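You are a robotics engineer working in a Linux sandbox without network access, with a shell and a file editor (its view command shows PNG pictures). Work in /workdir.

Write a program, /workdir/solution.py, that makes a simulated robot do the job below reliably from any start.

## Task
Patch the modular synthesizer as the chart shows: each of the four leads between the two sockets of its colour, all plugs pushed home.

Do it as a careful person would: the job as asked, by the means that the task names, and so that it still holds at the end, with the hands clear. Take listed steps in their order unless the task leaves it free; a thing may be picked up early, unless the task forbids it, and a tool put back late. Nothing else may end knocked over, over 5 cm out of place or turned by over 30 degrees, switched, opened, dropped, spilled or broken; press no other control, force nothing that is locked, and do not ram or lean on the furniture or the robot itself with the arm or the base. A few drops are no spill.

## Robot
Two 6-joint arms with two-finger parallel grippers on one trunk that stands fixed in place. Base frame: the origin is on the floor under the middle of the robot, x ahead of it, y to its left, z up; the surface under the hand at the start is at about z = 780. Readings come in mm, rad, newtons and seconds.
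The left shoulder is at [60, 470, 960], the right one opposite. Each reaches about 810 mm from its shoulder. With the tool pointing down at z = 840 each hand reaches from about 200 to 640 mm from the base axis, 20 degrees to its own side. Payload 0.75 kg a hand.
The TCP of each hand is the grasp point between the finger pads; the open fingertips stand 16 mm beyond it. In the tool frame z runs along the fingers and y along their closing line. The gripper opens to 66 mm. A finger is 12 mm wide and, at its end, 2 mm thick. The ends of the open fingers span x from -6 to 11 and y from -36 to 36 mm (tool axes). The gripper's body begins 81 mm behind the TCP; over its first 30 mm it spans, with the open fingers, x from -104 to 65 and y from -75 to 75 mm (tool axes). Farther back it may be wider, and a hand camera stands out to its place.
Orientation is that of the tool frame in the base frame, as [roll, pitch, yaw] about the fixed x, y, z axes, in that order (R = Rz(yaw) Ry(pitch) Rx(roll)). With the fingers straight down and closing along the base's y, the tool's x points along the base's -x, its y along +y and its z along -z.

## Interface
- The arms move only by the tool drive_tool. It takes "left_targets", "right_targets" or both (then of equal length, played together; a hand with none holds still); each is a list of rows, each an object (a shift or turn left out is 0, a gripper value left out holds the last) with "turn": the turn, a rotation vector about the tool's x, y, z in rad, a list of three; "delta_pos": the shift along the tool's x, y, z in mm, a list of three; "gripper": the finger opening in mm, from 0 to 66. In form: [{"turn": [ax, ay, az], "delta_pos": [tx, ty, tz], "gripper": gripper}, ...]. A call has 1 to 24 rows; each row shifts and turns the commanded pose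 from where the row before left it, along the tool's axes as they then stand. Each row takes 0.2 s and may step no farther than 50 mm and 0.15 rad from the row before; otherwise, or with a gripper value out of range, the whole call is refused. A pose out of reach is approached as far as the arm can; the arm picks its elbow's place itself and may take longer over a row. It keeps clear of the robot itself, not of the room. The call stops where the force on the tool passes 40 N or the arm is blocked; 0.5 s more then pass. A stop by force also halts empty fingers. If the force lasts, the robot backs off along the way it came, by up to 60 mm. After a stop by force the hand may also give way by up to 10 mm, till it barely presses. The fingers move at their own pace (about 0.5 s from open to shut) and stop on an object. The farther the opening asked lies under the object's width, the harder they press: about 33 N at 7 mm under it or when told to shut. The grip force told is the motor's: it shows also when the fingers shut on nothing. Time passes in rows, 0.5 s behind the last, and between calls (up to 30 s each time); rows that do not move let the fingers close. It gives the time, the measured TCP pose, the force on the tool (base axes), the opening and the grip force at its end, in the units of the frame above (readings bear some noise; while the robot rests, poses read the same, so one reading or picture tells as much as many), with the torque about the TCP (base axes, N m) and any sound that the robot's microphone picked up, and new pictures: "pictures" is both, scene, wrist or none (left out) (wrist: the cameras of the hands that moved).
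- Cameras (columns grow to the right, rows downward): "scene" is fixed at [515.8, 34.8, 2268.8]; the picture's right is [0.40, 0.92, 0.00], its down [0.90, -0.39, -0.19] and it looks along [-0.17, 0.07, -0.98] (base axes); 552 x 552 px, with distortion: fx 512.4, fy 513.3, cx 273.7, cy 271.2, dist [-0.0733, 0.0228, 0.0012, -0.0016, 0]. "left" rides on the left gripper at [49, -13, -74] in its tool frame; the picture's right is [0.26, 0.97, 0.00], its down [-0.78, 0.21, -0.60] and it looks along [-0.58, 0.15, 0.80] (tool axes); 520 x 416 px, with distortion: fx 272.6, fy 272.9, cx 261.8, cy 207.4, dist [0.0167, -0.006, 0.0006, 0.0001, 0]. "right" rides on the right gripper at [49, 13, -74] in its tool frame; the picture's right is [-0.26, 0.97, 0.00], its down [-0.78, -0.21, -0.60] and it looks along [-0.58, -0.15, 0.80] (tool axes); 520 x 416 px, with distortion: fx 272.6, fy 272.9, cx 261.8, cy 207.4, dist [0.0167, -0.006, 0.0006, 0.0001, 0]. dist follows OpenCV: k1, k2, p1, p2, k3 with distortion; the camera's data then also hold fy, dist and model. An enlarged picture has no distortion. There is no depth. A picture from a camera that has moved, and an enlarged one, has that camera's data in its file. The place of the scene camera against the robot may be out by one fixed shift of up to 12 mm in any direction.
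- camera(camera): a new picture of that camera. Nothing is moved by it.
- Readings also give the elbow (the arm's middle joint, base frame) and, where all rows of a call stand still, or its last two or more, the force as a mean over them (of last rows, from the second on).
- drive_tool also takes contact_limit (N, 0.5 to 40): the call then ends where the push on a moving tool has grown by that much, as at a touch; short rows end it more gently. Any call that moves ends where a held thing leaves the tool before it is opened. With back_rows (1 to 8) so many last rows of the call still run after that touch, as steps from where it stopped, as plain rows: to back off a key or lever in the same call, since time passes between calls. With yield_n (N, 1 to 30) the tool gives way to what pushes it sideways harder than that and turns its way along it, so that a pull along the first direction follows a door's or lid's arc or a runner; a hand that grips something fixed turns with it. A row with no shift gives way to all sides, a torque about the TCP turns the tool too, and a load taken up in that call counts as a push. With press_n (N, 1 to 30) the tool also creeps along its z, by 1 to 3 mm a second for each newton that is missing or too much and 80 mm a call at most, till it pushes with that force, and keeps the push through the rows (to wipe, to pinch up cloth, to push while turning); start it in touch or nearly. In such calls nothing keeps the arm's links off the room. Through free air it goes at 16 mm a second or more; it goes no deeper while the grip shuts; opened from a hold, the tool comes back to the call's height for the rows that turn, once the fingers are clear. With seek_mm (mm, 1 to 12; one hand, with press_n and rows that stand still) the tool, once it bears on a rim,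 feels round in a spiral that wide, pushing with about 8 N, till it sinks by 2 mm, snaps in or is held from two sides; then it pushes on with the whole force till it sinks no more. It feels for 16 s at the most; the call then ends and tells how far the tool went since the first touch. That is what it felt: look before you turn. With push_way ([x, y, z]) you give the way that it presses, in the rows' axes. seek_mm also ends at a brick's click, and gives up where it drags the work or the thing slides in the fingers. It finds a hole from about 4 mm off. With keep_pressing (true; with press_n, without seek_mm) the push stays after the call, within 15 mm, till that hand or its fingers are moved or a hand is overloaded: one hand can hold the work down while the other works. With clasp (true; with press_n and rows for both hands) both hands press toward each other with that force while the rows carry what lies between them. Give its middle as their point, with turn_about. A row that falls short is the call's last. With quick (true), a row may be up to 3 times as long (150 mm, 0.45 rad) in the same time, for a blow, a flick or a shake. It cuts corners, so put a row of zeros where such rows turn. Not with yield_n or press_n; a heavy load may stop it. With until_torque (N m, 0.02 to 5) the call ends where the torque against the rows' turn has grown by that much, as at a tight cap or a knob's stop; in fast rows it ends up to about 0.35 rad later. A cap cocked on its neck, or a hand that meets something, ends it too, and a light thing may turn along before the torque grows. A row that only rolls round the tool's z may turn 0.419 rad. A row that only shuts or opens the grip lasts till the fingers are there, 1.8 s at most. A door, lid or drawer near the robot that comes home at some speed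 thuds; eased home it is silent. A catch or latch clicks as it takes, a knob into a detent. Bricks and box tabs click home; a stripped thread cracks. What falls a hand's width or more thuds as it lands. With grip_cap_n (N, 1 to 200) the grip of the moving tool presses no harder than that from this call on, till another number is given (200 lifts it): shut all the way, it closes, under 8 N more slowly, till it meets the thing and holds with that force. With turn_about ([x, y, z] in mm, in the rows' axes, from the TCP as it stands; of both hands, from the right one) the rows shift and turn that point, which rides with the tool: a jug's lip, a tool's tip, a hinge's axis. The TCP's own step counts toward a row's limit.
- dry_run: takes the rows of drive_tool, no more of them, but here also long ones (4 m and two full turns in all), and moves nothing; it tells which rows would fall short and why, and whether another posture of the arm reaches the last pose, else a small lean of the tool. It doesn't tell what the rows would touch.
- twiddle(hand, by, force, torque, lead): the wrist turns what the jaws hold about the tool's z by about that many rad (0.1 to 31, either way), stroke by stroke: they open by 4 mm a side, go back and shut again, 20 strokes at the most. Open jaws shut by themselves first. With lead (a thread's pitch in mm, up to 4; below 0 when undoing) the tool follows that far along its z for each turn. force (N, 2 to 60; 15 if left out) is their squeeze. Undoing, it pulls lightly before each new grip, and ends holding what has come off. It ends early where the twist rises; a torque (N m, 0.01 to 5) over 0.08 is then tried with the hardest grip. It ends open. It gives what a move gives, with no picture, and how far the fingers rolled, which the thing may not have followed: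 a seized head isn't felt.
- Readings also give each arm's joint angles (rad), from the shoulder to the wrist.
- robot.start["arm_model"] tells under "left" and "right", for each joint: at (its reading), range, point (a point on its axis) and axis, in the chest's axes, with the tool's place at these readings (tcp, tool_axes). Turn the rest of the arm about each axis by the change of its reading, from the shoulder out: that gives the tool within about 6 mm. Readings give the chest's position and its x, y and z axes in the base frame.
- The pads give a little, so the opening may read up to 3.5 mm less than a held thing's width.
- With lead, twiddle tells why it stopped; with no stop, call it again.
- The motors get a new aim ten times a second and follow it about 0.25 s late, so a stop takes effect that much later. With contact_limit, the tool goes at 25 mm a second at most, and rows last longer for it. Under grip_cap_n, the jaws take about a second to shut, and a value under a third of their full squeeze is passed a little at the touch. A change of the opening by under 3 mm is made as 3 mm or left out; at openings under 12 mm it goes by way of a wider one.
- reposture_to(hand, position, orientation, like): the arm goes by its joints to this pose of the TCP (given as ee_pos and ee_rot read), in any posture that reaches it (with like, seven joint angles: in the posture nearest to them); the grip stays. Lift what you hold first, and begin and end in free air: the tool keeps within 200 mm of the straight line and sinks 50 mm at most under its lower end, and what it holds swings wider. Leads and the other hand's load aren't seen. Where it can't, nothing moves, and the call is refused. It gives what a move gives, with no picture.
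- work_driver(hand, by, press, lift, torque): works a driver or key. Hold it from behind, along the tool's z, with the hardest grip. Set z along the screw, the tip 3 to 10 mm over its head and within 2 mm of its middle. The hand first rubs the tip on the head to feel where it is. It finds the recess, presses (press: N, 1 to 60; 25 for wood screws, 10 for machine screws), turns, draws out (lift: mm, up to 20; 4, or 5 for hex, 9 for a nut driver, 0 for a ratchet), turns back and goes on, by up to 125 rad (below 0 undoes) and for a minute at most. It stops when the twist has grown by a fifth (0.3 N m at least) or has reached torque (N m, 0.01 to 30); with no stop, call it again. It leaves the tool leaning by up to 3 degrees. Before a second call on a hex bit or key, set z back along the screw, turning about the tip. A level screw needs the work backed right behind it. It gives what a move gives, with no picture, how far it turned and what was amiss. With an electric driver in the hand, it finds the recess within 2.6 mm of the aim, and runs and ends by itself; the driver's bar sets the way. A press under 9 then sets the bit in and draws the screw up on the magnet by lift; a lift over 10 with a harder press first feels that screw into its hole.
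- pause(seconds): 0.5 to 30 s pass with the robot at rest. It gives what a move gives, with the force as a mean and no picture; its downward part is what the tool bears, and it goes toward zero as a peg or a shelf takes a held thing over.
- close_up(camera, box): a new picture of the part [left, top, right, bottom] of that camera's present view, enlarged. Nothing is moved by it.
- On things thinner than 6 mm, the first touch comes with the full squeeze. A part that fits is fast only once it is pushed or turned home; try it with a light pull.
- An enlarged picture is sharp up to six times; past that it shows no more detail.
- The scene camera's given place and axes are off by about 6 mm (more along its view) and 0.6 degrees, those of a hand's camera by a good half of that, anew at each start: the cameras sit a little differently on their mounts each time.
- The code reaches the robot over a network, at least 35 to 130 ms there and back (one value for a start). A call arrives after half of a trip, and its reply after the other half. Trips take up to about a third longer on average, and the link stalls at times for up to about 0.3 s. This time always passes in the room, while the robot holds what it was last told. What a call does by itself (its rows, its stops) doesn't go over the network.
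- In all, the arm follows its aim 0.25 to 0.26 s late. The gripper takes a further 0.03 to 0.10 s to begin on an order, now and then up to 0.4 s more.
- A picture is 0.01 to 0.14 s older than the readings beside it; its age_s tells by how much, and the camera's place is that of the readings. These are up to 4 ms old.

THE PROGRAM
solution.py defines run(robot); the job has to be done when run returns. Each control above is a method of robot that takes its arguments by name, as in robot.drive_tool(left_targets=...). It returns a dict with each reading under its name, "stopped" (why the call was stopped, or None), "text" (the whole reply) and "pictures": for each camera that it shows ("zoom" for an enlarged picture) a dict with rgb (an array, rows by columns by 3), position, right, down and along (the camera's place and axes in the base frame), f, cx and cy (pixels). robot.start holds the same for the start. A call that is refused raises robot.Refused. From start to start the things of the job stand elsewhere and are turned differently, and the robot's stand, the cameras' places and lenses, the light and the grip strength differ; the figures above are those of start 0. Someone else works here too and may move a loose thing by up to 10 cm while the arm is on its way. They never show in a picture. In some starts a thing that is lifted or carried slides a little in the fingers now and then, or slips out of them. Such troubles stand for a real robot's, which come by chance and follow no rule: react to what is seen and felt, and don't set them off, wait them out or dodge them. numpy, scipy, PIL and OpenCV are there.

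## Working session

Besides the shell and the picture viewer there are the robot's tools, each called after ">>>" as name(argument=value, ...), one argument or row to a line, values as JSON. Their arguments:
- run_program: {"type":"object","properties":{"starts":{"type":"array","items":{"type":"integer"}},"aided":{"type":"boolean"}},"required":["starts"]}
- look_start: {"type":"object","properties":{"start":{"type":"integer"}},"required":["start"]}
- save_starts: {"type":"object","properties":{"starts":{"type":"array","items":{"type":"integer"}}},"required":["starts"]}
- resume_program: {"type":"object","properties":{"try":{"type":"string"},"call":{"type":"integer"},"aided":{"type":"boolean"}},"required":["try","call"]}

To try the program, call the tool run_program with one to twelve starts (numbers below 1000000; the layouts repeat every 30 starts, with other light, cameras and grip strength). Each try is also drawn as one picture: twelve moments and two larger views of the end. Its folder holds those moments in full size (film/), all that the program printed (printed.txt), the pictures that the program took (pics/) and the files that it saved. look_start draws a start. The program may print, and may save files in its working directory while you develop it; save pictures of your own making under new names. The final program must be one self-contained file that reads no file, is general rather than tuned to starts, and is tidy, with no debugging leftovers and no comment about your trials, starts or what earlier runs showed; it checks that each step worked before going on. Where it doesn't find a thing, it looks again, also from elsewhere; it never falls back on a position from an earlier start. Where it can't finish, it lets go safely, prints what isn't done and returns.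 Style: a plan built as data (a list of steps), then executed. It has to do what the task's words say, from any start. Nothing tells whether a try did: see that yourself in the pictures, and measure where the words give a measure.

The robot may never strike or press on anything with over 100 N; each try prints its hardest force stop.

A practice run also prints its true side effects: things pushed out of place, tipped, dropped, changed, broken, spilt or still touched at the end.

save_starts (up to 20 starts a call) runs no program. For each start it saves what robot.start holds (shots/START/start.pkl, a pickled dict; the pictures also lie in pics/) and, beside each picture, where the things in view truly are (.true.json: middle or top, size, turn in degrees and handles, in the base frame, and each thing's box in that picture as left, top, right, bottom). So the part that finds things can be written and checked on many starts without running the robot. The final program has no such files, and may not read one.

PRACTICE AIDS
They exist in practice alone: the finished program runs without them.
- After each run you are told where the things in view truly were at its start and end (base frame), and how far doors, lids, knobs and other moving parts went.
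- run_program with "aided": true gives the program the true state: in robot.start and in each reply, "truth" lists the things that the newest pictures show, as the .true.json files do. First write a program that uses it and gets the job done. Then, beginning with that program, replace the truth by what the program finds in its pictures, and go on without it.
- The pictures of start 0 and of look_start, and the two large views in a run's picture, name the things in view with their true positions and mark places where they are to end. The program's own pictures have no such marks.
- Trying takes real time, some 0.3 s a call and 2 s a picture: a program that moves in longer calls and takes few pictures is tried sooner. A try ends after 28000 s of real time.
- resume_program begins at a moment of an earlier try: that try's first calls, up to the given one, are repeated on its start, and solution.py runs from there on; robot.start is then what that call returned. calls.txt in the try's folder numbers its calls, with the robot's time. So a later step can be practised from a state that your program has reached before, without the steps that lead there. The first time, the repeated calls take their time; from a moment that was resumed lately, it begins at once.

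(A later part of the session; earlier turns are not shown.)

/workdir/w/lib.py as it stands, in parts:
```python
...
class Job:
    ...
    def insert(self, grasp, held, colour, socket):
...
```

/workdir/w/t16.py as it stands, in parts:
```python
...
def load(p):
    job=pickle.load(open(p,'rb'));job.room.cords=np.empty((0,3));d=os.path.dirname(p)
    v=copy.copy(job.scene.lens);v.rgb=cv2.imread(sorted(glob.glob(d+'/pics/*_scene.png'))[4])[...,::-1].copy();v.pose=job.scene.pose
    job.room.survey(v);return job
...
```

View /workdir/runs/039_start44/s06.png

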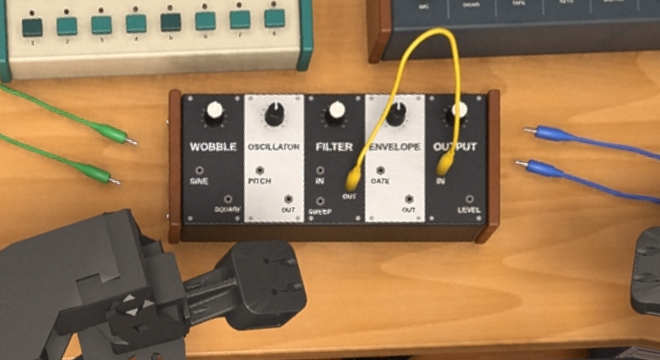

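```bash
cd /workdir; cat w/dev3.py | head -80; cat w/hooks.py; cat w/res.py; grep -n "red" runs/039_start44/log.txt | head -40; ls runs/039_start44/pics | sed -n 1,400p | tr '\n' ' ' | cut -c1-3000
```

```text
import pickle,sys
np.set_printoptions(precision=2,suppress=True,linewidth=200)
LOG=open('log.txt','w')
def log(*a): print(*a,file=LOG,flush=True)
rad=np.radians
DOWN=axes([0,0,-1],[-1,0,0])
Hand.__getstate__=Camera.__getstate__=lambda s:{k:v for k,v in s.__dict__.items() if k!='robot'}
def calib(s,P,vs,reach=20):
    g=vs[0].pose;n=P.locate(vs,reach);d=gap(g,vs[0].pose)
    log(' calib',s.side,n,d[:3],np.degrees(d[3:]))
    if n: s.learn(vs[0].pose)
    return n
def lean(az,tilt,sign):
    z=heading(az)*np.sin(tilt)-UP*np.cos(tilt)
    return axes(z,sign*(heading(az)*np.cos(tilt)+UP*np.sin(tilt)))
def at(R,p,point=(0,0,12)): return pose(R,np.array(p,float)-R@np.array(point,float))
def draw(view,plug,size=240,mm=80):
    off=getattr(view,'offset',0)
    pts,out,pl,w=outline(plug.middle+off,plug.way,view.pose[:3,3],1.25)
    c=view.project(plug.middle+off);sc=view.focal[0]/place(inverse(view.pose),plug.middle)[2];k=size/(mm*sc)
    M=np.array([[k,0,size/2-k*c[0]],[0,k,size/2-k*c[1]]]);im=cv2.warpAffine(view.rgb[...,::-1],M,(size,size),flags=cv2.INTER_CUBIC)
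    f=lambda p:tuple(int(round(x)) for x in (view.project(p)-c)*k+size/2)
    hid=hidden(view,pts+.5*out)
    for p,o,ww,h in zip(pts,out,w,hid):
        if ww>0: cv2.line(im,f(p),f(p+o*.7),(255,0,255) if h else (255,255,0),1)
    cv2.circle(im,f(plug.at(0)+off),2,(255,255,255),1)
    return im
def sheet(name,ims,cols):
    ims=list(ims)
    while len(ims)%cols: ims.append(ims[0]*0)
    cv2.imwrite(name,np.vstack([np.hstack(ims[k:k+cols]) for k in range(0,len(ims),cols)]))
def draw_cord(view,pts,size=400):
    px=view.project(pts);c=(px.min(0)+px.max(0))/2;k=size/max(np.ptp(px,axis=0).max()*1.35,120)
    im=cv2.warpAffine(view.rgb[...,::-1],np.array([[k,0,size/2-k*c[0]],[0,k,size/2-k*c[1]]]),(size,size),flags=cv2.INTER_CUBIC)
    for p in (px-c)*k+size/2: cv2.circle(im,(int(p[0]),int(p[1])),1,(255,255,255),-1)
    return im

import os,time,traceback
STATE={'n':0,'job':None,'calls':0}
def wrap(cls,name,after=None,before=None):
    f=getattr(cls,name)
    def g(*a,**k):
        if before: before(*a,**k)
        r=f(*a,**k)
        if after: after(r,*a,**k)
        return r
    setattr(cls,name,g)
def uv(job,p): return place(inverse(job.panel.pose),p.middle).round(1),job.panel.pose[:3,:3].T@p.way
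def hooks(job):
    STATE['job']=job;os.makedirs('fits',exist_ok=True)
    robot=job.hands[0].robot
    def fit(r,self,views,colour,*a,**k):
        p,ag=r;STATE['n']+=1;n=STATE['n'];who=sys._getframe(2).f_code.co_name
        log('  fit',n,who,colour,*uv(job,p),'moved',p.middle-self.middle,'%.1f deg'%np.degrees(angle_between(p.way,self.way)),np.array(ag))
        sheet('fits/%03d.png'%n,[draw(v,p,240) for v in views],len(views))
        if min(ag)<.6 and who not in('sightlines','height_in'): pickle.dump((self,views,colour,a,k),open('fits/%03d.pkl'%n,'wb'))
    wrap(Plug,'fit',fit)
    def loc0(self,views,*a,**k): STATE['g']=views[0].pose
    def loc(r,self,views,*a,**k): d=gap(STATE['g'],views[0].pose);log('  locate' if r>=15 else '  NOLOC',r,d[:3],np.degrees(d[3:]))
    wrap(Panel,'locate',loc,loc0)
    wrap(Panel,'search',lambda r,self,*a:log('  locate panel %.2f'%r[0],r[1][:3,3]))
    wrap(Chart,'search',lambda r,self,*a,**k:log('  locate chart %.2f'%r,self.pose[:3,3]))
    def edge(r,self,T,point,push=0,gain=.8):
        log('   edge F%d'%push,'miss',place(self.tool,point)-place(T,point),'z %.1f'%place(self.tool,point)[2],'rot',gap(T,self.tool)[3:]*1e3,'F',self.force,'SNAP' if 'snap' in r else '',[l for l in r.split('\n') if 'heard' in l and 'snap' not in l] or '')
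    wrap(Hand,'edge',edge)
    wrap(Hand,'feel',lambda r,self:log('  feel',r*1e3,'sag',self.sag*1e3))
    def snap(name):
        pickle.dump(job,open(name,'wb'))
    def grasp0(self,plugs,socket,*a,**k): STATE['t']=time.process_time();[log(' FOUND',*uv(job,p.plug)) for p in plugs]
    def grasp(g,self,plugs,socket,*a,**k):
        if not g: log(' NO GRASP');return
        T=g.hand.chain.forward(g.end)[0];Tp=g.hand.chain.forward(g.pick)[0]
        log(' GRASP %.1fs cost %.1f twist %.0f'%(time.process_time()-STATE['t'],g.cost,np.degrees(self.twist(g))),g.hand.side,'plug',[p is g.handle for p in plugs].index(True),'BA'[int(g.held.way[0]>0)]+'%.0f'%np.degrees(np.arccos(g.held.way[2])),'room %.1f'%self.snag(Tp,g.handle),'az %.0f'%np.degrees(bearing(T[:3,2])),'q',g.pick,g.end,'post %.2f %d'%(abs(g.posts[0].way@T[:3,1]),g.posts[0].distance))
    wrap(Planner,'grasp',grasp,grasp0)
    wrap(Job,'take',lambda r,self,g,*a:log('  took',r.middle,r.way,'planned',g.held.middle,'open',g.hand.opening))
    wrap(Job,'measure',lambda r,self,*a,**k:log('  held',r[0].middle,r[0].way,'%.2f'%r[1]))
    wrap(Job,'height_in',lambda r,self,*a,**k:log(' HEIGHT',a[2],'%.1f'%r))
    def step(self,*a): log('STEP',*a,'call',STATE['calls']);pickle.dump(job,open('job%04d.pkl'%STATE['calls'],'wb'))
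    wrap(Job,'plug_in',before=step);wrap(Job,'push_again',before=lambda s,*a:log('STEP reseat',*a));wrap(Job,'pull_out',before=lambda s,*a:log('STEP reseat PULL',*a));wrap(Job,'inspect',before=lambda s:log('STEP inspect call',STATE['calls']))
    wrap(sys.modules[__name__],'cord_handles',lambda r,c,*a:log(' CORD',(len(c)-1)*CORD_STEP,place(inverse(job.panel.pose),c[-1]).round()))
    wrap(Job,'map_cords',lambda r,self,*a:log('  mapped',len(self.room.cords)))
    def wayin(path,self,hand,end,held):
        P=[hand.chain.forward(q)[0] for q in path];T=hand.chain.forward(end)[0];L=place(inverse(job.panel.pose),[place(X,held.middle) for X in P])
        log(' LANE',(job.panel.pose[:3,:3].T@(P[-1]-T)[:3,3]).round().astype(int),'h%d'%(L[:,2].max()+50),'v%d'%L[:,1].min(),'shove %.1f+%.1f'%(self.shove([hand.tool]+P,9,held),self.shove([P[-1],T,shifted(T,-30*UP)],9,held)))
        pickle.dump((job,end,held,hand.side),open('fits/way%04d.pkl'%STATE['calls'],'wb'))
    wrap(Planner,'way_in',wayin)
    wrap(Planner,'way_out',lambda r,self,T:log('  out',r.round(),'%.1f'%self.shove([T,shifted(T,r)],16)))
    wrap(Room,'caught',lambda r,self,c:log('  caught' if r is None else ' CAUGHT',r,len(c),self.lookup(self.from_gear,c).min().round(),self.lookup(self.from_gear,c)[-1].round()))
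    def tr2(r,views,colour,*a):
        STATE['n']+=1;sheet('fits/%03d.png'%STATE['n'],[draw_cord(v,r,300) for v in views],len(views));log('  trace',STATE['n'],colour,len(r));os.environ.get('DUMP') and pickle.dump((job,views,colour,a[0]),open('fits/%03d.tr'%STATE['n'],'wb'))
    wrap(sys.modules[__name__],'trace',tr2)
    def shift(g,self,handles,*a):
        if not g: log(' SHIFT NONE') if handles else 0;return
        log(' SHIFT c%d b%d'%(g.cost,g.handle.behind),g.hand.side[0].upper(),'BA'[int(g.held.way[0]>0)]+'%.0f'%np.degrees(np.arccos(g.held.way[2])),'to',*uv(job,g.held.moved(g.hand.chain.forward(g.end)[0])))
    wrap(Planner,'shift',shift)
    def surv(r,self):
        STATE['s']=STATE.get('s',0)+1;v=self.scene.look(self.panel.pose[:3,3],680)
        im,_=v.flatten(v.rgb,shifted(self.panel.pose,-25*UP),np.arange(-330,330,1.),np.arange(170,-190,-1.));cv2.imwrite('s%02d.png'%STATE['s'],im[...,::-1]);log('SURVEY',STATE['s'])
    wrap(Job,'survey',surv)
    def tr(self,*a):
        Exception.__init__(self,*a);log(' TROUBLE',*a,[f.name for f in traceback.extract_stack()[-6:-1] if f.name!='g'][-2:])
    Trouble.__init__=tr
class Counting:
    def __init__(s,r): s.r=r;s.start=r.start;s.Refused=r.Refused
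    def __getattr__(s,n):
        f=getattr(s.r,n)
        def g(**k):
            STATE['calls']+=1
            if STATE['calls']>1350: raise RuntimeError('call cap')
            r=f(**k)
            if r.get('stopped') or 'out of reach' in r['text']: log(' STOP call',STATE['calls'],r.get('stopped') or 'out of reach')
            return r
        return g

Job.__getstate__=lambda s:{k:v for k,v in s.__dict__.items() if k!='refused'}
_run=run
def run(robot):
    wrap(Job,'__init__',lambda r,self,*a:hooks(self));wrap(Job,'find_leads',lambda r,self:log('PANEL',self.panel.pose[:3,3].round(),'%.0f'%(np.degrees(bearing(self.panel.pose[:3,1]))),*['%s%d'%(c[0],v) for c,v in self.rows.items()]))
    _run(Counting(robot))
import sys;sys.path.insert(0,'/workdir/w')
from lib import *
import glob
COL={'filter in':'red','oscillator out':'red','filter sweep':'green','wobble sine':'green','filter out':'yellow','output in':'yellow','envelope out':'blue','output level':'blue'}
def revive(robot,path,filled=None):
    robot=Counting(robot);job=pickle.load(open(sorted(glob.glob(path))[0],'rb'));job=job[0] if isinstance(job,tuple) else job
    job.refused=robot.Refused;job.scene.robot=robot;r=robot.pause(seconds=.5)
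    for h in job.hands: h.robot=h.camera.robot=robot;h.read(r);h.take_bearings()
    if filled is not None: job.room.filled={s:COL[s] for s in filled};job.heights={s:0 for s in filled}
    job.attempts=Counter();job.planner.laid=[];hooks(job);return job
18:  fit 1 sightlines red [-234.7  274.2  -49.3] [-0.11 -0.81 -0.57] moved [-1.22 -0.33 -0.84] 7.3 deg [0.33]
19:  fit 2 sightlines red [-266.2  273.6  -49.2] [-0.29  0.54 -0.79] moved [-0.42  0.01 -0.29] 2.6 deg [0.34]
20:  fit 3 sightlines red [-257.4  266.6  -50.9] [-0.49  0.47 -0.73] moved [0.39 3.99 0.36] 12.7 deg [0.39]
21:  fit 4 sightlines red [-230.3  270.4  -48.6] [ 0.05 -0.83  0.56] moved [2.8  0.9  1.93] 11.1 deg [0.47]
22:  fit 5 sightlines red [-281.7  265.9  -51.3] [ 0.49  0.51 -0.71] moved [ 0.22 -6.54 -0.16] 19.2 deg [0.33]
23:  fit 6 sightlines red [-271.6  260.7  -43.7] [-0.78 -0.31  0.54] moved [0.92 0.46 0.65] 1.7 deg [0.37]
24:  fit 7 sightlines red [-69.4 217.2 -47.8] [ 0.4  -0.48  0.78] moved [-1.23  0.04 -0.79] 4.9 deg [0.46]
178:STEP red filter in call 225
184:  fit 48 sightlines red [-232.3  275.2  -47.7] [-0.5  -0.56 -0.66] moved [-0.97 -4.68 -0.68] 27.9 deg [0.23]
185:  fit 49 sightlines red [-266.   272.8  -51.3] [-0.07  0.7  -0.71] moved [-0.97 -0.85 -0.69] 1.2 deg [0.4]
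186:  fit 50 sightlines red [-255.3  264.   -46.8] [-0.52  0.46 -0.72] moved [0.2  2.37 0.19] 14.4 deg [0.41]
187:  fit 51 sightlines red [-293.5  259.6  -42.8] [-0.04 -0.52  0.85] moved [0.34 0.66 0.27] 5.9 deg [0.29]
188:  fit 52 sightlines red [-300.9  269.6  -45.5] [-0.99 -0.13 -0.03] moved [ 1.53 -0.63  1.02] 6.3 deg [0.44]
189:  fit 53 sightlines red [-69.4 218.7 -46.8] [ 0.38 -0.61  0.69] moved [ 0.26 -0.07  0.18] 4.3 deg [0.36]
190:  fit 54 sightlines red [-69.4 217.2 -47.8] [ 0.4  -0.48  0.78] moved [-1.23 -0.03 -0.78] 5.0 deg [0.44]
191:  fit 55 sightlines red [-20.9 235.4 -47.2] [ 0.87  0.29 -0.4 ] moved [ 0.26  0.35 -0.2 ] 5.2 deg [0.36]
192:  fit 56 find red [-71.1 191.5  -7.5] [-0.75 -0.46  0.47] moved [ 0.18 -1.36 -0.65] 1.4 deg [0.87 0.27 0.  ]
193:  fit 57 sightlines red [-68.4 248.7 -48.2] [-0.48  0.7  -0.52] moved [-0.05 -0.61  0.06] 2.3 deg [0.57]
194:  fit 58 sightlines red [-84.  259.6 -49.6] [-0.37  0.77 -0.52] moved [ 0.11 -0.72  0.1 ] 2.2 deg [0.87]
195:  fit 59 sightlines red [-57.7 222.2 -43.9] [ 0.14 -0.52  0.84] moved [-1.26 -0.82 -0.73] 7.9 deg [0.25]
196:  fit 60 sightlines red [ -62.2 -184.9  -50.4] [ 0.4  -0.63 -0.67] moved [-0.41  0.42  0.35] 12.8 deg [0.34]
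197:  fit 61 sightlines red [-381.2  267.   -45.1] [ 0.16 -0.79  0.59] moved [0.33 0.03 0.35] 2.5 deg [0.24]
198: TROUBLE no red plug is to be seen ['patch', 'plug_in']
199:STEP red filter in call 275
205:  fit 63 sightlines red [-234.7  276.3  -51.1] [ 0.39 -0.22 -0.9 ] moved [0.68 1.07 0.48] 12.6 deg [0.4]
206:  fit 64 sightlines red [-252.7  267.6  -51.7] [-0.5   0.48 -0.72] moved [-1.01  3.35 -0.62] 22.0 deg [0.41]
207:  fit 65 sightlines red [-250.4  265.9  -50.3] [ 0.68  0.49 -0.55] moved [ 0.59 -5.57  0.3 ] 13.9 deg [0.29]
208:  fit 66 sightlines red [-308.2  267.8  -48.7] [-0.09  0.8  -0.6 ] moved [-2.39 -1.04 -1.72] 10.1 deg [0.51]
209:  fit 67 sightlines red [-293.6  259.4  -42.9] [-0.28 -0.54  0.79] moved [0.07 0.82 0.1 ] 13.8 deg [0.42]
210:  fit 68 sightlines red [-69.4 217.2 -47.8] [ 0.41 -0.48  0.78] moved [-1.21 -0.03 -0.76] 4.8 deg [0.46]
211:  fit 69 sightlines red [-69.4 217.2 -47.8] [ 0.4  -0.48  0.78] moved [-1.22 -0.04 -0.76] 5.0 deg [0.46]
212:  fit 70 sightlines red [-68.  249.3 -48.2] [-0.49  0.71 -0.51] moved [-0.08 -0.55  0.  ] 1.7 deg [0.53]
213:  fit 71 sightlines red [-81.  250.7 -44.4] [-0.35 -0.8   0.49] moved [ 0.04 -1.05 -0.04] 8.7 deg [0.78]
214:  fit 72 sightlines red [-59.7 225.5 -47.2] [-0.73 -0.28  0.62] moved [-0.39 -0.31 -0.2 ] 6.6 deg [0.34]
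215:  fit 73 sightlines red [-352.7  269.   -47.4] [ 0.86  0.47 -0.18] moved [-1.02  0.39  0.12] 2.0 deg [0.29]
216: TROUBLE no red plug is to be seen ['patch', 'plug_in']
217:STEP red filter in call 312
223:  fit 75 sightlines red [-242.4  274.4  -47.9] [-0.59 -0.72 -0.37] moved [0.43 4.87 0.35] 30.6 deg [0.19]
224:  fit 76 sightlines red [-255.2  261.1  -42.7] [ 0.03 -0.56  0.83] moved [0.33 2.3  0.28] 5.4 deg [0.32]
225:  fit 77 sightlines red [-266.   272.8  -51.3] [-0.08  0.68 -0.73] moved [-0.87 -0.89 -0.63] 0.4 deg [0.36]
000_left.json 000_left.png 000_right.json 000_right.png 000_scene.json 000_scene.png 004_scene.json 004_scene.png 005_zoom.json 005_zoom.png 006_zoom.json 006_zoom.png 007_zoom.json 007_zoom.png 008_scene.json 008_scene.png 009_zoom.json 009_zoom.png 010_scene.json 010_scene.png 012_left.json 012_left.png 016_left.json 016_left.png 020_left.json 020_left.png 024_left.json 024_left.png 028_right.json 028_right.png 032_right.json 032_right.png 038_right.json 038_right.png 042_right.json 042_right.png 046_scene.json 046_scene.png 047_zoom.json 047_zoom.png 048_zoom.json 048_zoom.png 049_zoom.json 049_zoom.png 050_zoom.json 050_zoom.png 051_zoom.json 051_zoom.png 052_zoom.json 052_zoom.png 053_zoom.json 053_zoom.png 054_scene.json 054_scene.png 055_zoom.json 055_zoom.png 056_zoom.json 056_zoom.png 057_zoom.json 057_zoom.png 061_zoom.json 061_zoom.png 062_zoom.json 062_zoom.png 066_zoom.json 066_zoom.png 067_zoom.json 067_zoom.png 072_zoom.json 072_zoom.png 085_scene.json 085_scene.png 086_zoom.json 086_zoom.png 087_zoom.json 087_zoom.png 088_zoom.json 088_zoom.png 090_zoom.json 090_zoom.png 091_zoom.json 091_zoom.png 094_zoom.json 094_zoom.png 095_zoom.json 095_zoom.png 100_zoom.json 100_zoom.png 1020_zoom.json 1020_zoom.png 1021_zoom.json 1021_zoom.png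 1022_zoom.json 1022_zoom.png 1024_scene.json 1024_scene.png 1025_zoom.json 1025_zoom.png 1026_zoom.json 1026_zoom.png 1027_zoom.json 1027_zoom.png 1029_zoom.json 1029_zoom.png 1031_zoom.json 1031_zoom.png 1033_zoom.json 1033_zoom.png 1036_zoom.json 1036_zoom.png 1039_zoom.json 1039_zoom.png 1040_zoom.json 1040_zoom.png 1041_zoom.json 1041_zoom.png 1042_zoom.json 1042_zoom.png 1043_zoom.json 1043_zoom.png 1044_zoom.json 1044_zoom.png 1045_zoom.json 1045_zoom.png 1046_zoom.json 1046_zoom.png 1047_zoom.json 1047_zoom.png 1048_zoom.json 1048_zoom.png 1049_zoom.json 1049_zoom.png 1052_zoom.json 1052_zoom.png 1053_zoom.json 1053_zoom.png 1054_zoom.json 1054_zoom.png 1057_zoom.json 1057_zoom.png 1058_zoom.json 1058_zoom.png 1059_zoom.json 1059_zoom.png 1061_scene.json 1061_scene.png 1062_zoom.json 1062_zoom.png 1063_zoom.json 1063_zoom.png 1064_zoom.json 1064_zoom.png 1066_zoom.json 1066_zoom.png 1068_zoom.json 1068_zoom.png 106_zoom.json 106_zoom.png 1070_zoom.json 1070_zoom.png 1073_zoom.json 1073_zoom.png 1075_zoom.json 1075_zoom.png 1076_zoom.json 1076_zoom.png 1077_zoom.json 1077_zoom.png 1079_zoom.json 1079_zoom.png 1081_zoom.json 1081_zoom.png 1084_zoom.json 1084_zoom.png 1085_zoom.json 1085_zoom.png 1090_zoom.json 1090_zoom.png 1091_zoom.json 1091_zoom.png 1095_zoom.json 1095_zoom.png 1097_zoom.json 1097_zoom.png 1099_zoom.json 1099_zoom.png 1101_zoom.json 1101_zoom.png 1104_zoom.json 1104_zoom.png 1106_zoom.json 1106_zoom.png 1109_zoom.json 1109_zoom.png 1111_scene.json 1111_scene.png 1112_zoom.json 1112_zoom.png 1113_zoom.json 1113_zoom.png 1114_zoom.json 1114_zoom.png 1116_zoom.json 1116_zoom.png 1118_zoom.json 1118_zoom.png 1120_zoom.json 1120_zoom.png 1123_zoom.json 1123_zoom.png 1125_zoom.json 
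```

```bash
cd /workdir; grep -n "" runs/039_start44/calls.txt | sed -n 225,275p | cut -c1-150; cat w/mont.py; python w/mont.py /tmp/m.png 4 0.8 runs/039_start44/pics/000_scene.png runs/039_start44/pics/046_scene.png $(ls runs/039_start44/pics/{24,25,26,27}?_zoom.png | head -18)
```

```text
225:225 399.4 s close_up
226:226 405.1 s drive_tool
227:227 405.1 s camera
228:228 405.2 s close_up
229:229 405.7 s close_up
230:230 405.8 s close_up
231:231 408.6 s drive_tool
232:232 408.6 s close_up
233:233 412.4 s drive_tool
234:234 412.4 s close_up
235:235 415.4 s drive_tool
236:236 415.4 s close_up
237:237 417.6 s drive_tool
238:238 422.4 s drive_tool
239:239 422.4 s close_up
240:240 429.1 s drive_tool
241:241 429.1 s close_up
242:242 429.4 s close_up
243:243 429.6 s close_up
244:244 433.1 s drive_tool
245:245 433.2 s close_up
246:246 437.8 s drive_tool
247:247 437.8 s close_up
248:248 443.4 s drive_tool
249:249 445.6 s drive_tool
250:250 445.6 s close_up
251:251 445.8 s close_up
252:252 451.2 s drive_tool
253:253 453.1 s drive_tool
254:254 458.5 s drive_tool
255:255 460.4 s drive_tool
256:256 460.5 s close_up
257:257 460.5 s close_up
258:258 466.1 s drive_tool
259:259 468.2 s drive_tool
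260:260 472.2 s drive_tool
261:261 472.2 s close_up
262:262 475.5 s drive_tool
263:263 475.5 s close_up
264:264 479.4 s drive_tool
265:265 479.4 s close_up
266:266 484.9 s drive_tool
267:267 484.9 s close_up
268:268 489.7 s drive_tool
269:269 493.5 s drive_tool
270:270 493.5 s close_up
271:271 498.1 s drive_tool
272:272 498.1 s close_up
273:273 502.9 s drive_tool
274:274 503.0 s close_up
275:275 507.0 s drive_tool
import cv2,numpy as np,sys
# usage: mont.py out cols scale files...
out,cols,sc=sys.argv[1],int(sys.argv[2]),float(sys.argv[3])
fs=sys.argv[4:]
ims=[]
for f in fs:
    i=cv2.imread(f)
    i=cv2.resize(i,None,fx=sc,fy=sc,interpolation=cv2.INTER_AREA if sc<1 else cv2.INTER_CUBIC)
    cv2.putText(i,f.split('/')[-1][:-4],(3,14),0,0.45,(0,255,255),1)
    ims.append(i)
H=max(i.shape[0] for i in ims);W=max(i.shape[1] for i in ims)
ims=[cv2.copyMakeBorder(i,0,H-i.shape[0],0,W-i.shape[1],0) for i in ims]
while len(ims)%cols: ims.append(ims[0]*0)
cv2.imwrite(out,np.vstack([np.hstack(ims[k:k+cols]) for k in range(0,len(ims),cols)]))ls: cannot access 'runs/039_start44/pics/24?_zoom.png': No such file or directory
```

View /tmp/m.png

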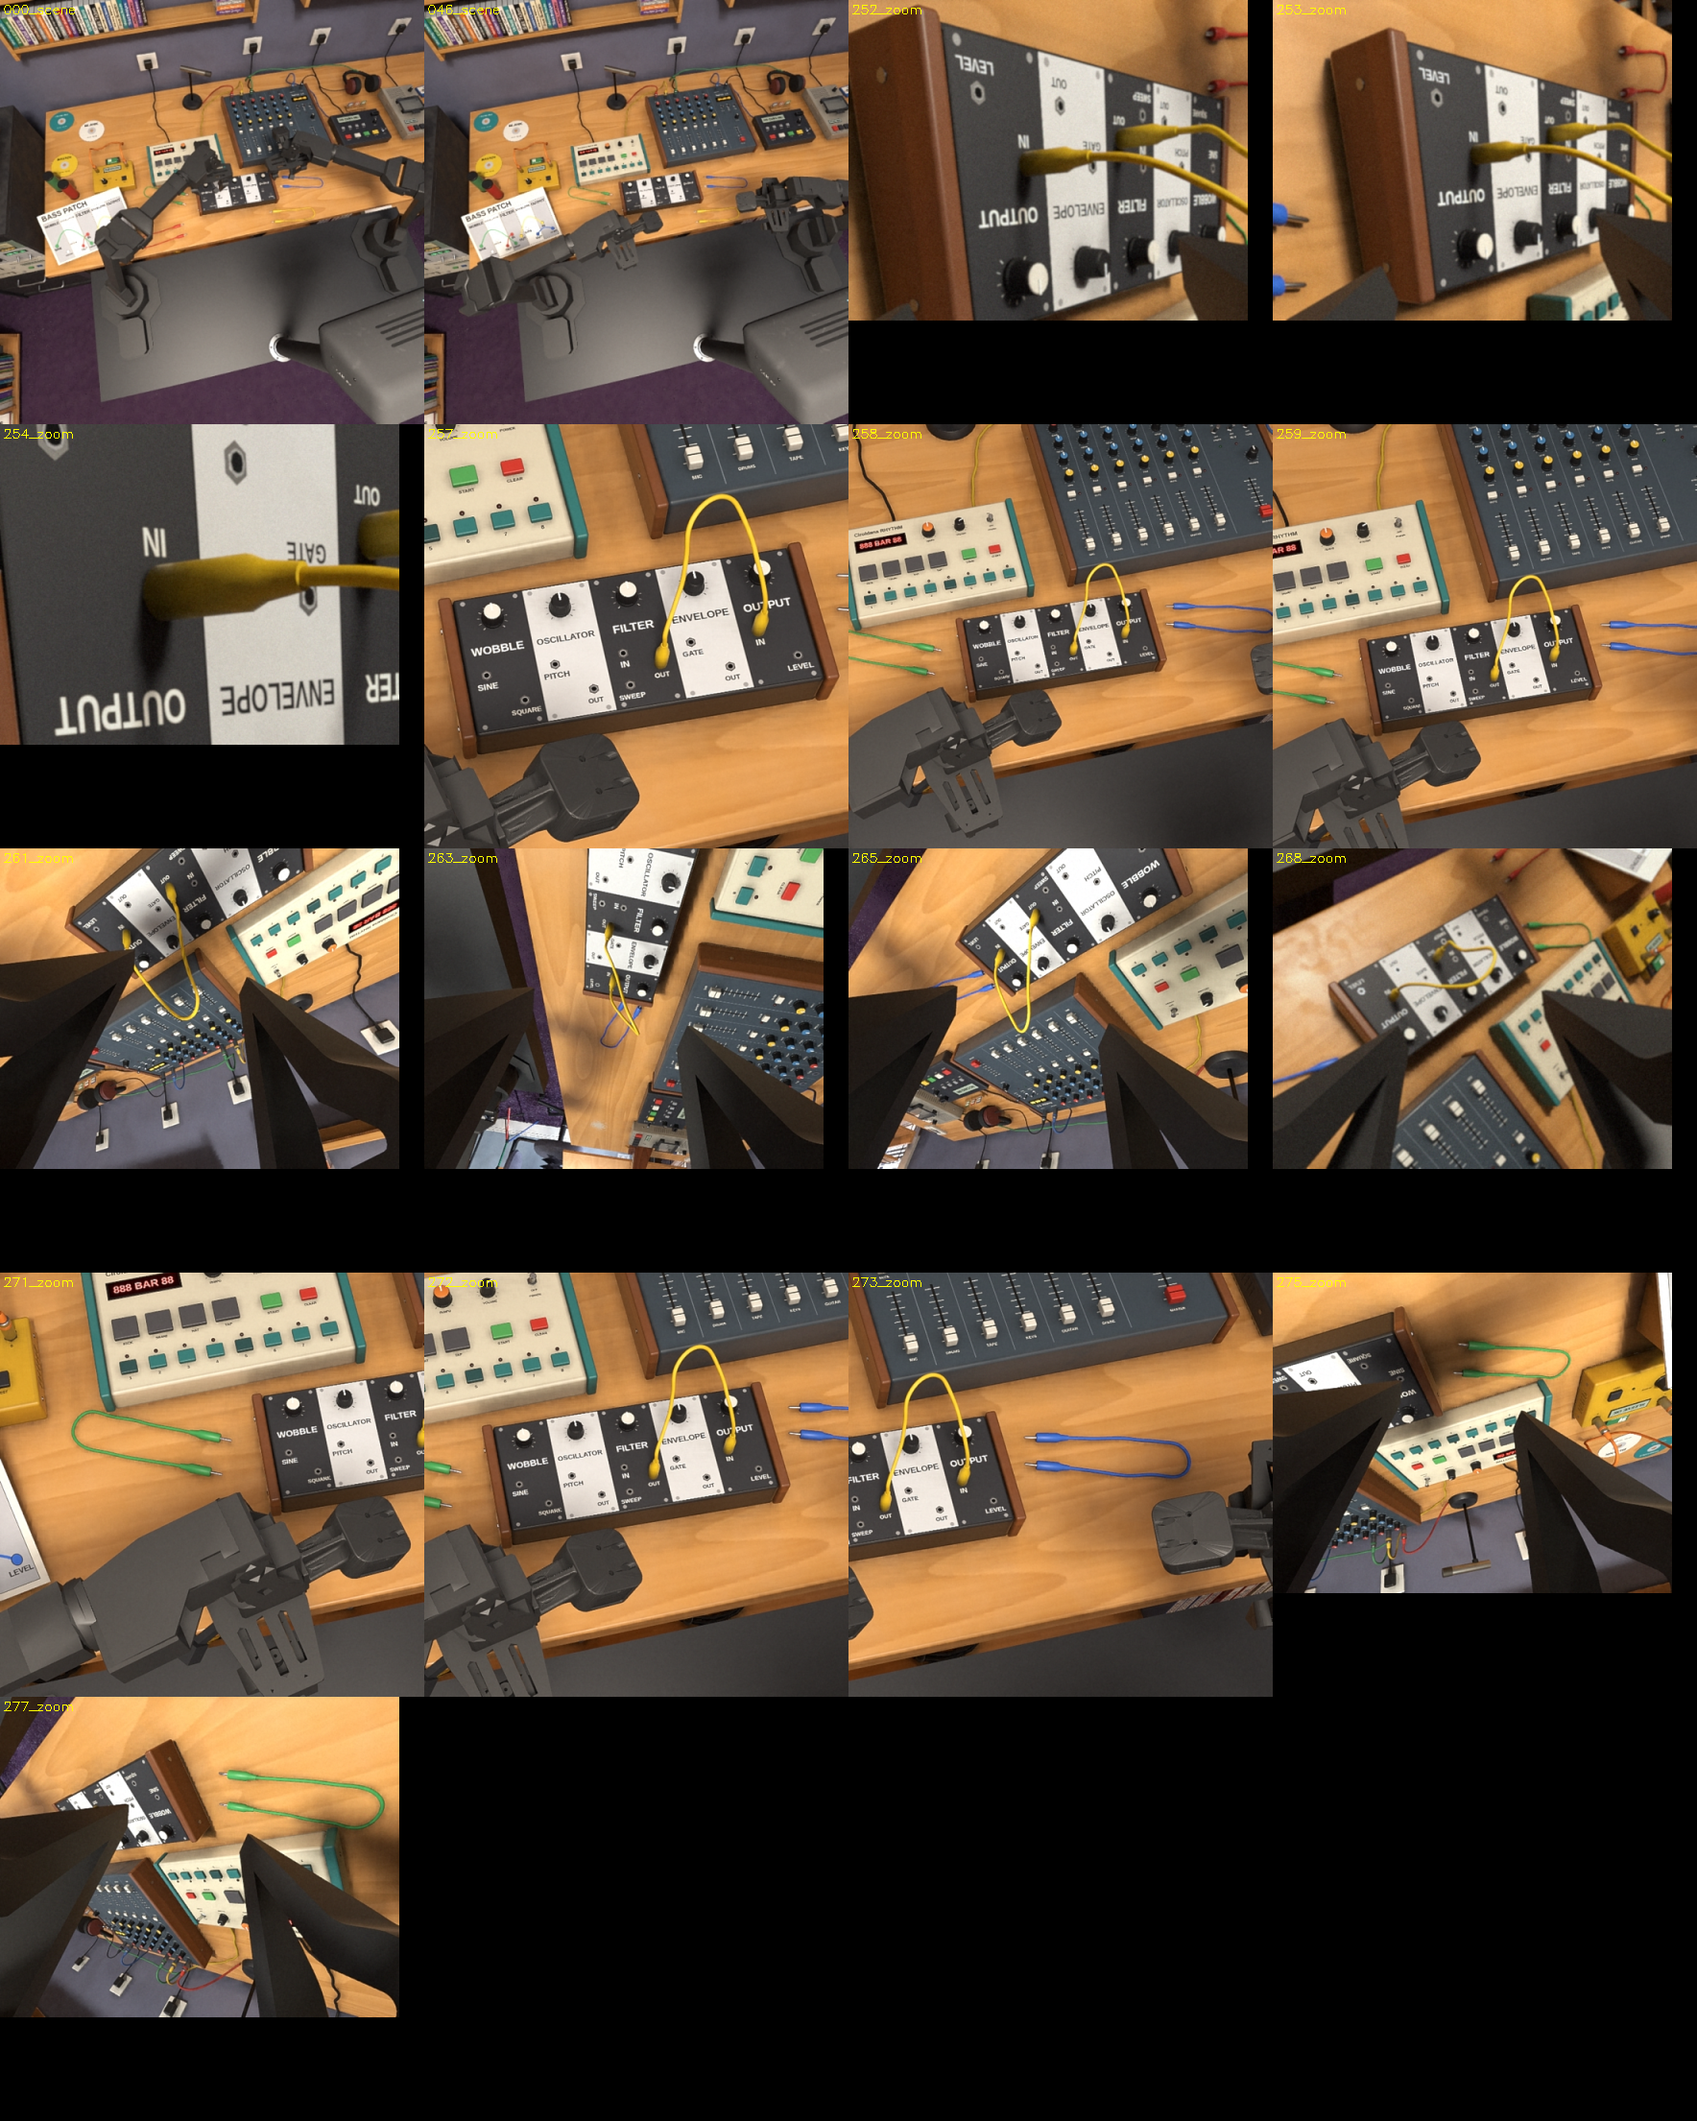

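```bash
cd /workdir; ls shots | tr '\n' ' '; cat > w/pk.py <<'E'
import sys;sys.path.insert(0,'/workdir/w')
from lib import *
import glob,json
for d in sorted(glob.glob('/workdir/shots/*'),key=lambda s:int(s.split('/')[-1])):
    s=pickle.load(open(d+'/start.pkl','rb'));p=s['pictures']['scene']
    print(d.split('/')[-1],np.array(p['position']).round(),np.array(p['along']).round(2),np.array(s['chest position']))
print(s['arm_model']['left']['range'])
E
cd /tmp; python /workdir/w/pk.py; cat /workdir/runs/039_start44/pics/000_scene.json; for k in 12 13 17 18 19 35 39; do python -c "
import json;j=json.load(open('/workdir/runs/039_start$k/pics/000_scene.json'));print($k,j.get('position'))"; done
```

```text
0 1 10 11 12 13 14 15 16 17 18 19 2 3 4 5 6 7 8 9 0 [ 516.   35. 2269.] [-0.17  0.07 -0.98] [  0.    0.  960.2]
1 [ 696.  251. 1892.] [-0.37 -0.05 -0.93] [  0.    0.  960.2]
2 [ 374. -126. 2309.] [-0.06  0.08 -1.  ] [ -0.1  -0.1 960.1]
3 [ 546. -266. 1912.] [-0.1   0.21 -0.97] [  0.1  -0.  959.9]
4 [ 357.  265. 1967.] [-0.07 -0.09 -0.99] [  0.1   0.2 960.1]
5 [ 622. -221. 1906.] [-0.2   0.17 -0.97] [ -0.1   0.1 960.1]
6 [ 610.  197. 1949.] [-0.18 -0.12 -0.98] [  0.1   0.  960. ]
7 [ 618.  166. 1860.] [-0.33 -0.16 -0.93] [ -0.   -0.1 960. ]
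8 [ 449.  -47. 1973.] [ 0.01  0.07 -1.  ] [ -0.   0. 960.]
9 [ 659.   95. 2271.] [-0.28  0.03 -0.96] [ -0.    0.1 960. ]
10 [ 690. -160. 1863.] [-0.26  0.15 -0.95] [  0.1  -0.  960. ]
11 [ 555. -108. 2298.] [-0.13  0.12 -0.98] [ -0.1   0.  960.1]
12 [ 550.  -49. 1904.] [-0.21  0.11 -0.97] [  0.    0.1 960. ]
13 [ 573.  109. 1956.] [-0.1  -0.09 -0.99] [  0.   -0.1 960. ]
14 [ 595.  154. 2268.] [-0.25  0.02 -0.97] [  0.1  -0.  960. ]
15 [ 625. -108. 1937.] [-0.12  0.13 -0.98] [  0.1   0.  960. ]
16 [ 357.  161. 1966.] [-0.   -0.08 -1.  ] [ -0.1  -0.  960.2]
17 [ 610.  250. 1950.] [-0.14 -0.15 -0.98] [ -0.   -0.  960.3]
18 [ 788.   72. 2238.] [-0.32  0.04 -0.95] [  0.2   0.1 960.1]
19 [ 515.  220. 1978.] [-0.11 -0.12 -0.99] [  0.1   0.1 960. ]
[[-3.05433, 3.05433], [-1.81514, 1.22173], [0.0, 0.0], [0.03491, 3.10669], [-3.05433, 3.05433], [-1.8326, 2.19911], [-3.05433, 3.05433]]
{"position": [-95.2, 224.0, 1900.4], "right": [-0.2067, -0.9784, 0.0], "down": [-0.9077, 0.1918, -0.3732], "along": [0.3651, -0.0771, -0.9278], "f": 384.3, "cx": 273.7, "cy": 271.2, "fy": 384.9, "dist": [-0.0733, 0.0228, 0.0012, -0.0016, 0], "model": "radial", "age_s": 0.041}12 [550.5, -48.7, 1903.6]
13 [572.9, 109.4, 1956.2]
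17 [610.0, 249.8, 1949.9]
18 [788.3, 71.6, 2238.0]
19 [515.4, 219.9, 1978.5]
35 [466.9, 249.8, 1929.7]
39 [715.7, 81.3, 2250.7]
```

>>> save_starts(
  starts=[30,31,32,33,34,36,37,38,40,41,42,43,44,45,46,47,48,49,60,61],
)

```text
shots/30: start.pkl, pics/000_scene.true.json, pics/000_right.true.json, pics/000_left.true.json
shots/31: start.pkl, pics/000_scene.true.json, pics/000_right.true.json, pics/000_left.true.json
shots/32: start.pkl, pics/000_scene.true.json, pics/000_right.true.json, pics/000_left.true.json
shots/33: start.pkl, pics/000_scene.true.json, pics/000_right.true.json, pics/000_left.true.json
shots/34: start.pkl, pics/000_scene.true.json, pics/000_right.true.json, pics/000_left.true.json
shots/36: start.pkl, pics/000_scene.true.json, pics/000_right.true.json, pics/000_left.true.json
shots/37: start.pkl, pics/000_scene.true.json, pics/000_right.true.json, pics/000_left.true.json
shots/38: start.pkl, pics/000_scene.true.json, pics/000_right.true.json, pics/000_left.true.json
shots/40: start.pkl, pics/000_scene.true.json, pics/000_right.true.json, pics/000_left.true.json
shots/41: start.pkl, pics/000_scene.true.json, pics/000_right.true.json, pics/000_left.true.json
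shots/42: start.pkl, pics/000_scene.true.json, pics/000_right.true.json, pics/000_left.true.json
shots/43: start.pkl, pics/000_scene.true.json, pics/000_right.true.json, pics/000_left.true.json
shots/44: start.pkl, pics/000_scene.true.json, pics/000_right.true.json, pics/000_left.true.json
shots/45: start.pkl, pics/000_scene.true.json, pics/000_right.true.json, pics/000_left.true.json
shots/46: start.pkl, pics/000_scene.true.json, pics/000_right.true.json, pics/000_left.true.json
shots/47: start.pkl, pics/000_scene.true.json, pics/000_right.true.json, pics/000_left.true.json
shots/48: start.pkl, pics/000_scene.true.json, pics/000_right.true.json, pics/000_left.true.json
shots/49: start.pkl, pics/000_scene.true.json, pics/000_right.true.json, pics/000_left.true.json
shots/60: start.pkl, pics/000_scene.true.json, pics/000_right.true.json, pics/000_left.true.json
shots/61: start.pkl, pics/000_scene.true.json, pics/000_right.true.json, pics/000_left.true.json
```

>>> save_starts(
  starts=[62,63,64,65,66,67,68,69,70,71,72,73,74,75,76,77,78,79,90,91],
)

```text
shots/62: start.pkl, pics/000_scene.true.json, pics/000_right.true.json, pics/000_left.true.json
shots/63: start.pkl, pics/000_scene.true.json, pics/000_right.true.json, pics/000_left.true.json
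shots/64: start.pkl, pics/000_scene.true.json, pics/000_right.true.json, pics/000_left.true.json
shots/65: start.pkl, pics/000_scene.true.json, pics/000_right.true.json, pics/000_left.true.json
shots/66: start.pkl, pics/000_scene.true.json, pics/000_right.true.json, pics/000_left.true.json
shots/67: start.pkl, pics/000_scene.true.json, pics/000_right.true.json, pics/000_left.true.json
shots/68: start.pkl, pics/000_scene.true.json, pics/000_right.true.json, pics/000_left.true.json
shots/69: start.pkl, pics/000_scene.true.json, pics/000_right.true.json, pics/000_left.true.json
shots/70: start.pkl, pics/000_scene.true.json, pics/000_right.true.json, pics/000_left.true.json
shots/71: start.pkl, pics/000_scene.true.json, pics/000_right.true.json, pics/000_left.true.json
shots/72: start.pkl, pics/000_scene.true.json, pics/000_right.true.json, pics/000_left.true.json
shots/73: start.pkl, pics/000_scene.true.json, pics/000_right.true.json, pics/000_left.true.json
shots/74: start.pkl, pics/000_scene.true.json, pics/000_right.true.json, pics/000_left.true.json
shots/75: start.pkl, pics/000_scene.true.json, pics/000_right.true.json, pics/000_left.true.json
shots/76: start.pkl, pics/000_scene.true.json, pics/000_right.true.json, pics/000_left.true.json
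shots/77: start.pkl, pics/000_scene.true.json, pics/000_right.true.json, pics/000_left.true.json
shots/78: start.pkl, pics/000_scene.true.json, pics/000_right.true.json, pics/000_left.true.json
shots/79: start.pkl, pics/000_scene.true.json, pics/000_right.true.json, pics/000_left.true.json
shots/90: start.pkl, pics/000_scene.true.json, pics/000_right.true.json, pics/000_left.true.json
shots/91: start.pkl, pics/000_scene.true.json, pics/000_right.true.json, pics/000_left.true.json
```

```bash
cd /tmp; python /workdir/w/pk.py | tail -41 | cut -c1-50
```

```text
30 [ 457.  118. 2286.] [-0.14  0.03 -0.99] [ -0.1 
31 [ 447.  140. 2310.] [-0.08  0.02 -1.  ] [ -0.1 
32 [ 685.   21. 1895.] [-0.37 -0.01 -0.93] [  0.  
33 [ 823.   75. 2252.] [-0.31 -0.05 -0.95] [ -0.  
34 [ 840. -298. 1584.] [-0.56  0.38 -0.74] [  0.1 
36 [ 585.  280. 1944.] [-0.14 -0.17 -0.98] [  0.1 
37 [ 681.  350. 2180.] [-0.29 -0.22 -0.93] [  0.  
38 [ 444.  485. 1907.] [-0.06 -0.32 -0.95] [  0.1 
40 [ 397.  221. 1929.] [ 0.01 -0.16 -0.99] [ -0.  
41 [ 787.  201. 2263.] [-0.3  -0.06 -0.95] [  0.3 
42 [ 593.  246. 2278.] [-0.19 -0.07 -0.98] [ -0.  
43 [ 431. -104. 1962.] [ 0.05  0.1  -0.99] [  0.  
44 [ -95.  224. 1900.] [ 0.37 -0.08 -0.93] [  0.  
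45 [ 508.  254. 1964.] [-0.01 -0.16 -0.99] [ -0.  
46 [ 635.  239. 1898.] [-0.28 -0.17 -0.94] [ -0.2 
47 [ 562.  513. 1895.] [-0.12 -0.32 -0.94] [  0.  
48 [ 526.   46. 1945.] [-0.13  0.06 -0.99] [ -0.2 
49 [ 631.  181. 1955.] [-0.23 -0.07 -0.97] [ -0.  
60 [ 519.   62. 1908.] [-0.24  0.08 -0.97] [ -0.2 
61 [ 612.  149. 2283.] [-0.21  0.04 -0.98] [ -0.2 
62 [ 510.  237. 2291.] [-0.1  -0.15 -0.98] [ -0.  
63 [ 509. -150. 2305.] [-0.06  0.08 -0.99] [  0.2 
64 [ -38.  262. 1928.] [ 0.31 -0.07 -0.95] [ -0.  
65 [ 482.  457. 1868.] [-0.09 -0.32 -0.94] [  0.1 
66 [ 539.   16. 2321.] [-0.07  0.02 -1.  ] [  0.  
67 [ 133.  166. 1931.] [ 0.16 -0.14 -0.98] [  0.  
68 [ 483.  157. 2004.] [-0.  -0.1 -1. ] [  0.    0
69 [ 365.  144. 2329.] [-0.1  -0.03 -0.99] [ -0.3 
70 [ 708.  -66. 1872.] [-0.34  0.08 -0.94] [ -0.  
71 [ 639.  379. 1915.] [-0.23 -0.23 -0.95] [  0.  
72 [ 677.  243. 1887.] [-0.35 -0.09 -0.93] [ -0.2 
73 [ 487.  433. 1887.] [-0.09 -0.33 -0.94] [ -0.  
74 [ 276.  136. 1961.] [-0.05  0.04 -1.  ] [  0.1 
75 [ 401.  -23. 1974.] [ 0.06  0.04 -1.  ] [ -0.  
76 [ 685.  -64. 1889.] [-0.32  0.08 -0.94] [ -0.1 
77 [ 700.   31. 1925.] [-0.24  0.07 -0.97] [  0.1 
78 [ 673.  359. 1879.] [-0.23 -0.22 -0.95] [ -0.1 
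79 [ 563. -183. 1916.] [-0.19  0.19 -0.96] [  0.  
90 [ 669.  -98. 2204.] [-0.27  0.16 -0.95] [  0.  
91 [ 546.  376. 1932.] [-0.21 -0.17 -0.96] [ -0.1 
[[-3.05433, 3.05433], [-1.81514, 1.22173], [0.0, 0
```

```bash
cd /workdir; for k in 34 44 64 67 38 47; do cp shots/$k/pics/000_scene.png /tmp/sc$k.png; done; python w/mont.py /tmp/m.png 3 1.0 /tmp/sc{34,44,64,67,38,47}.png
```

```text
(no output)
```

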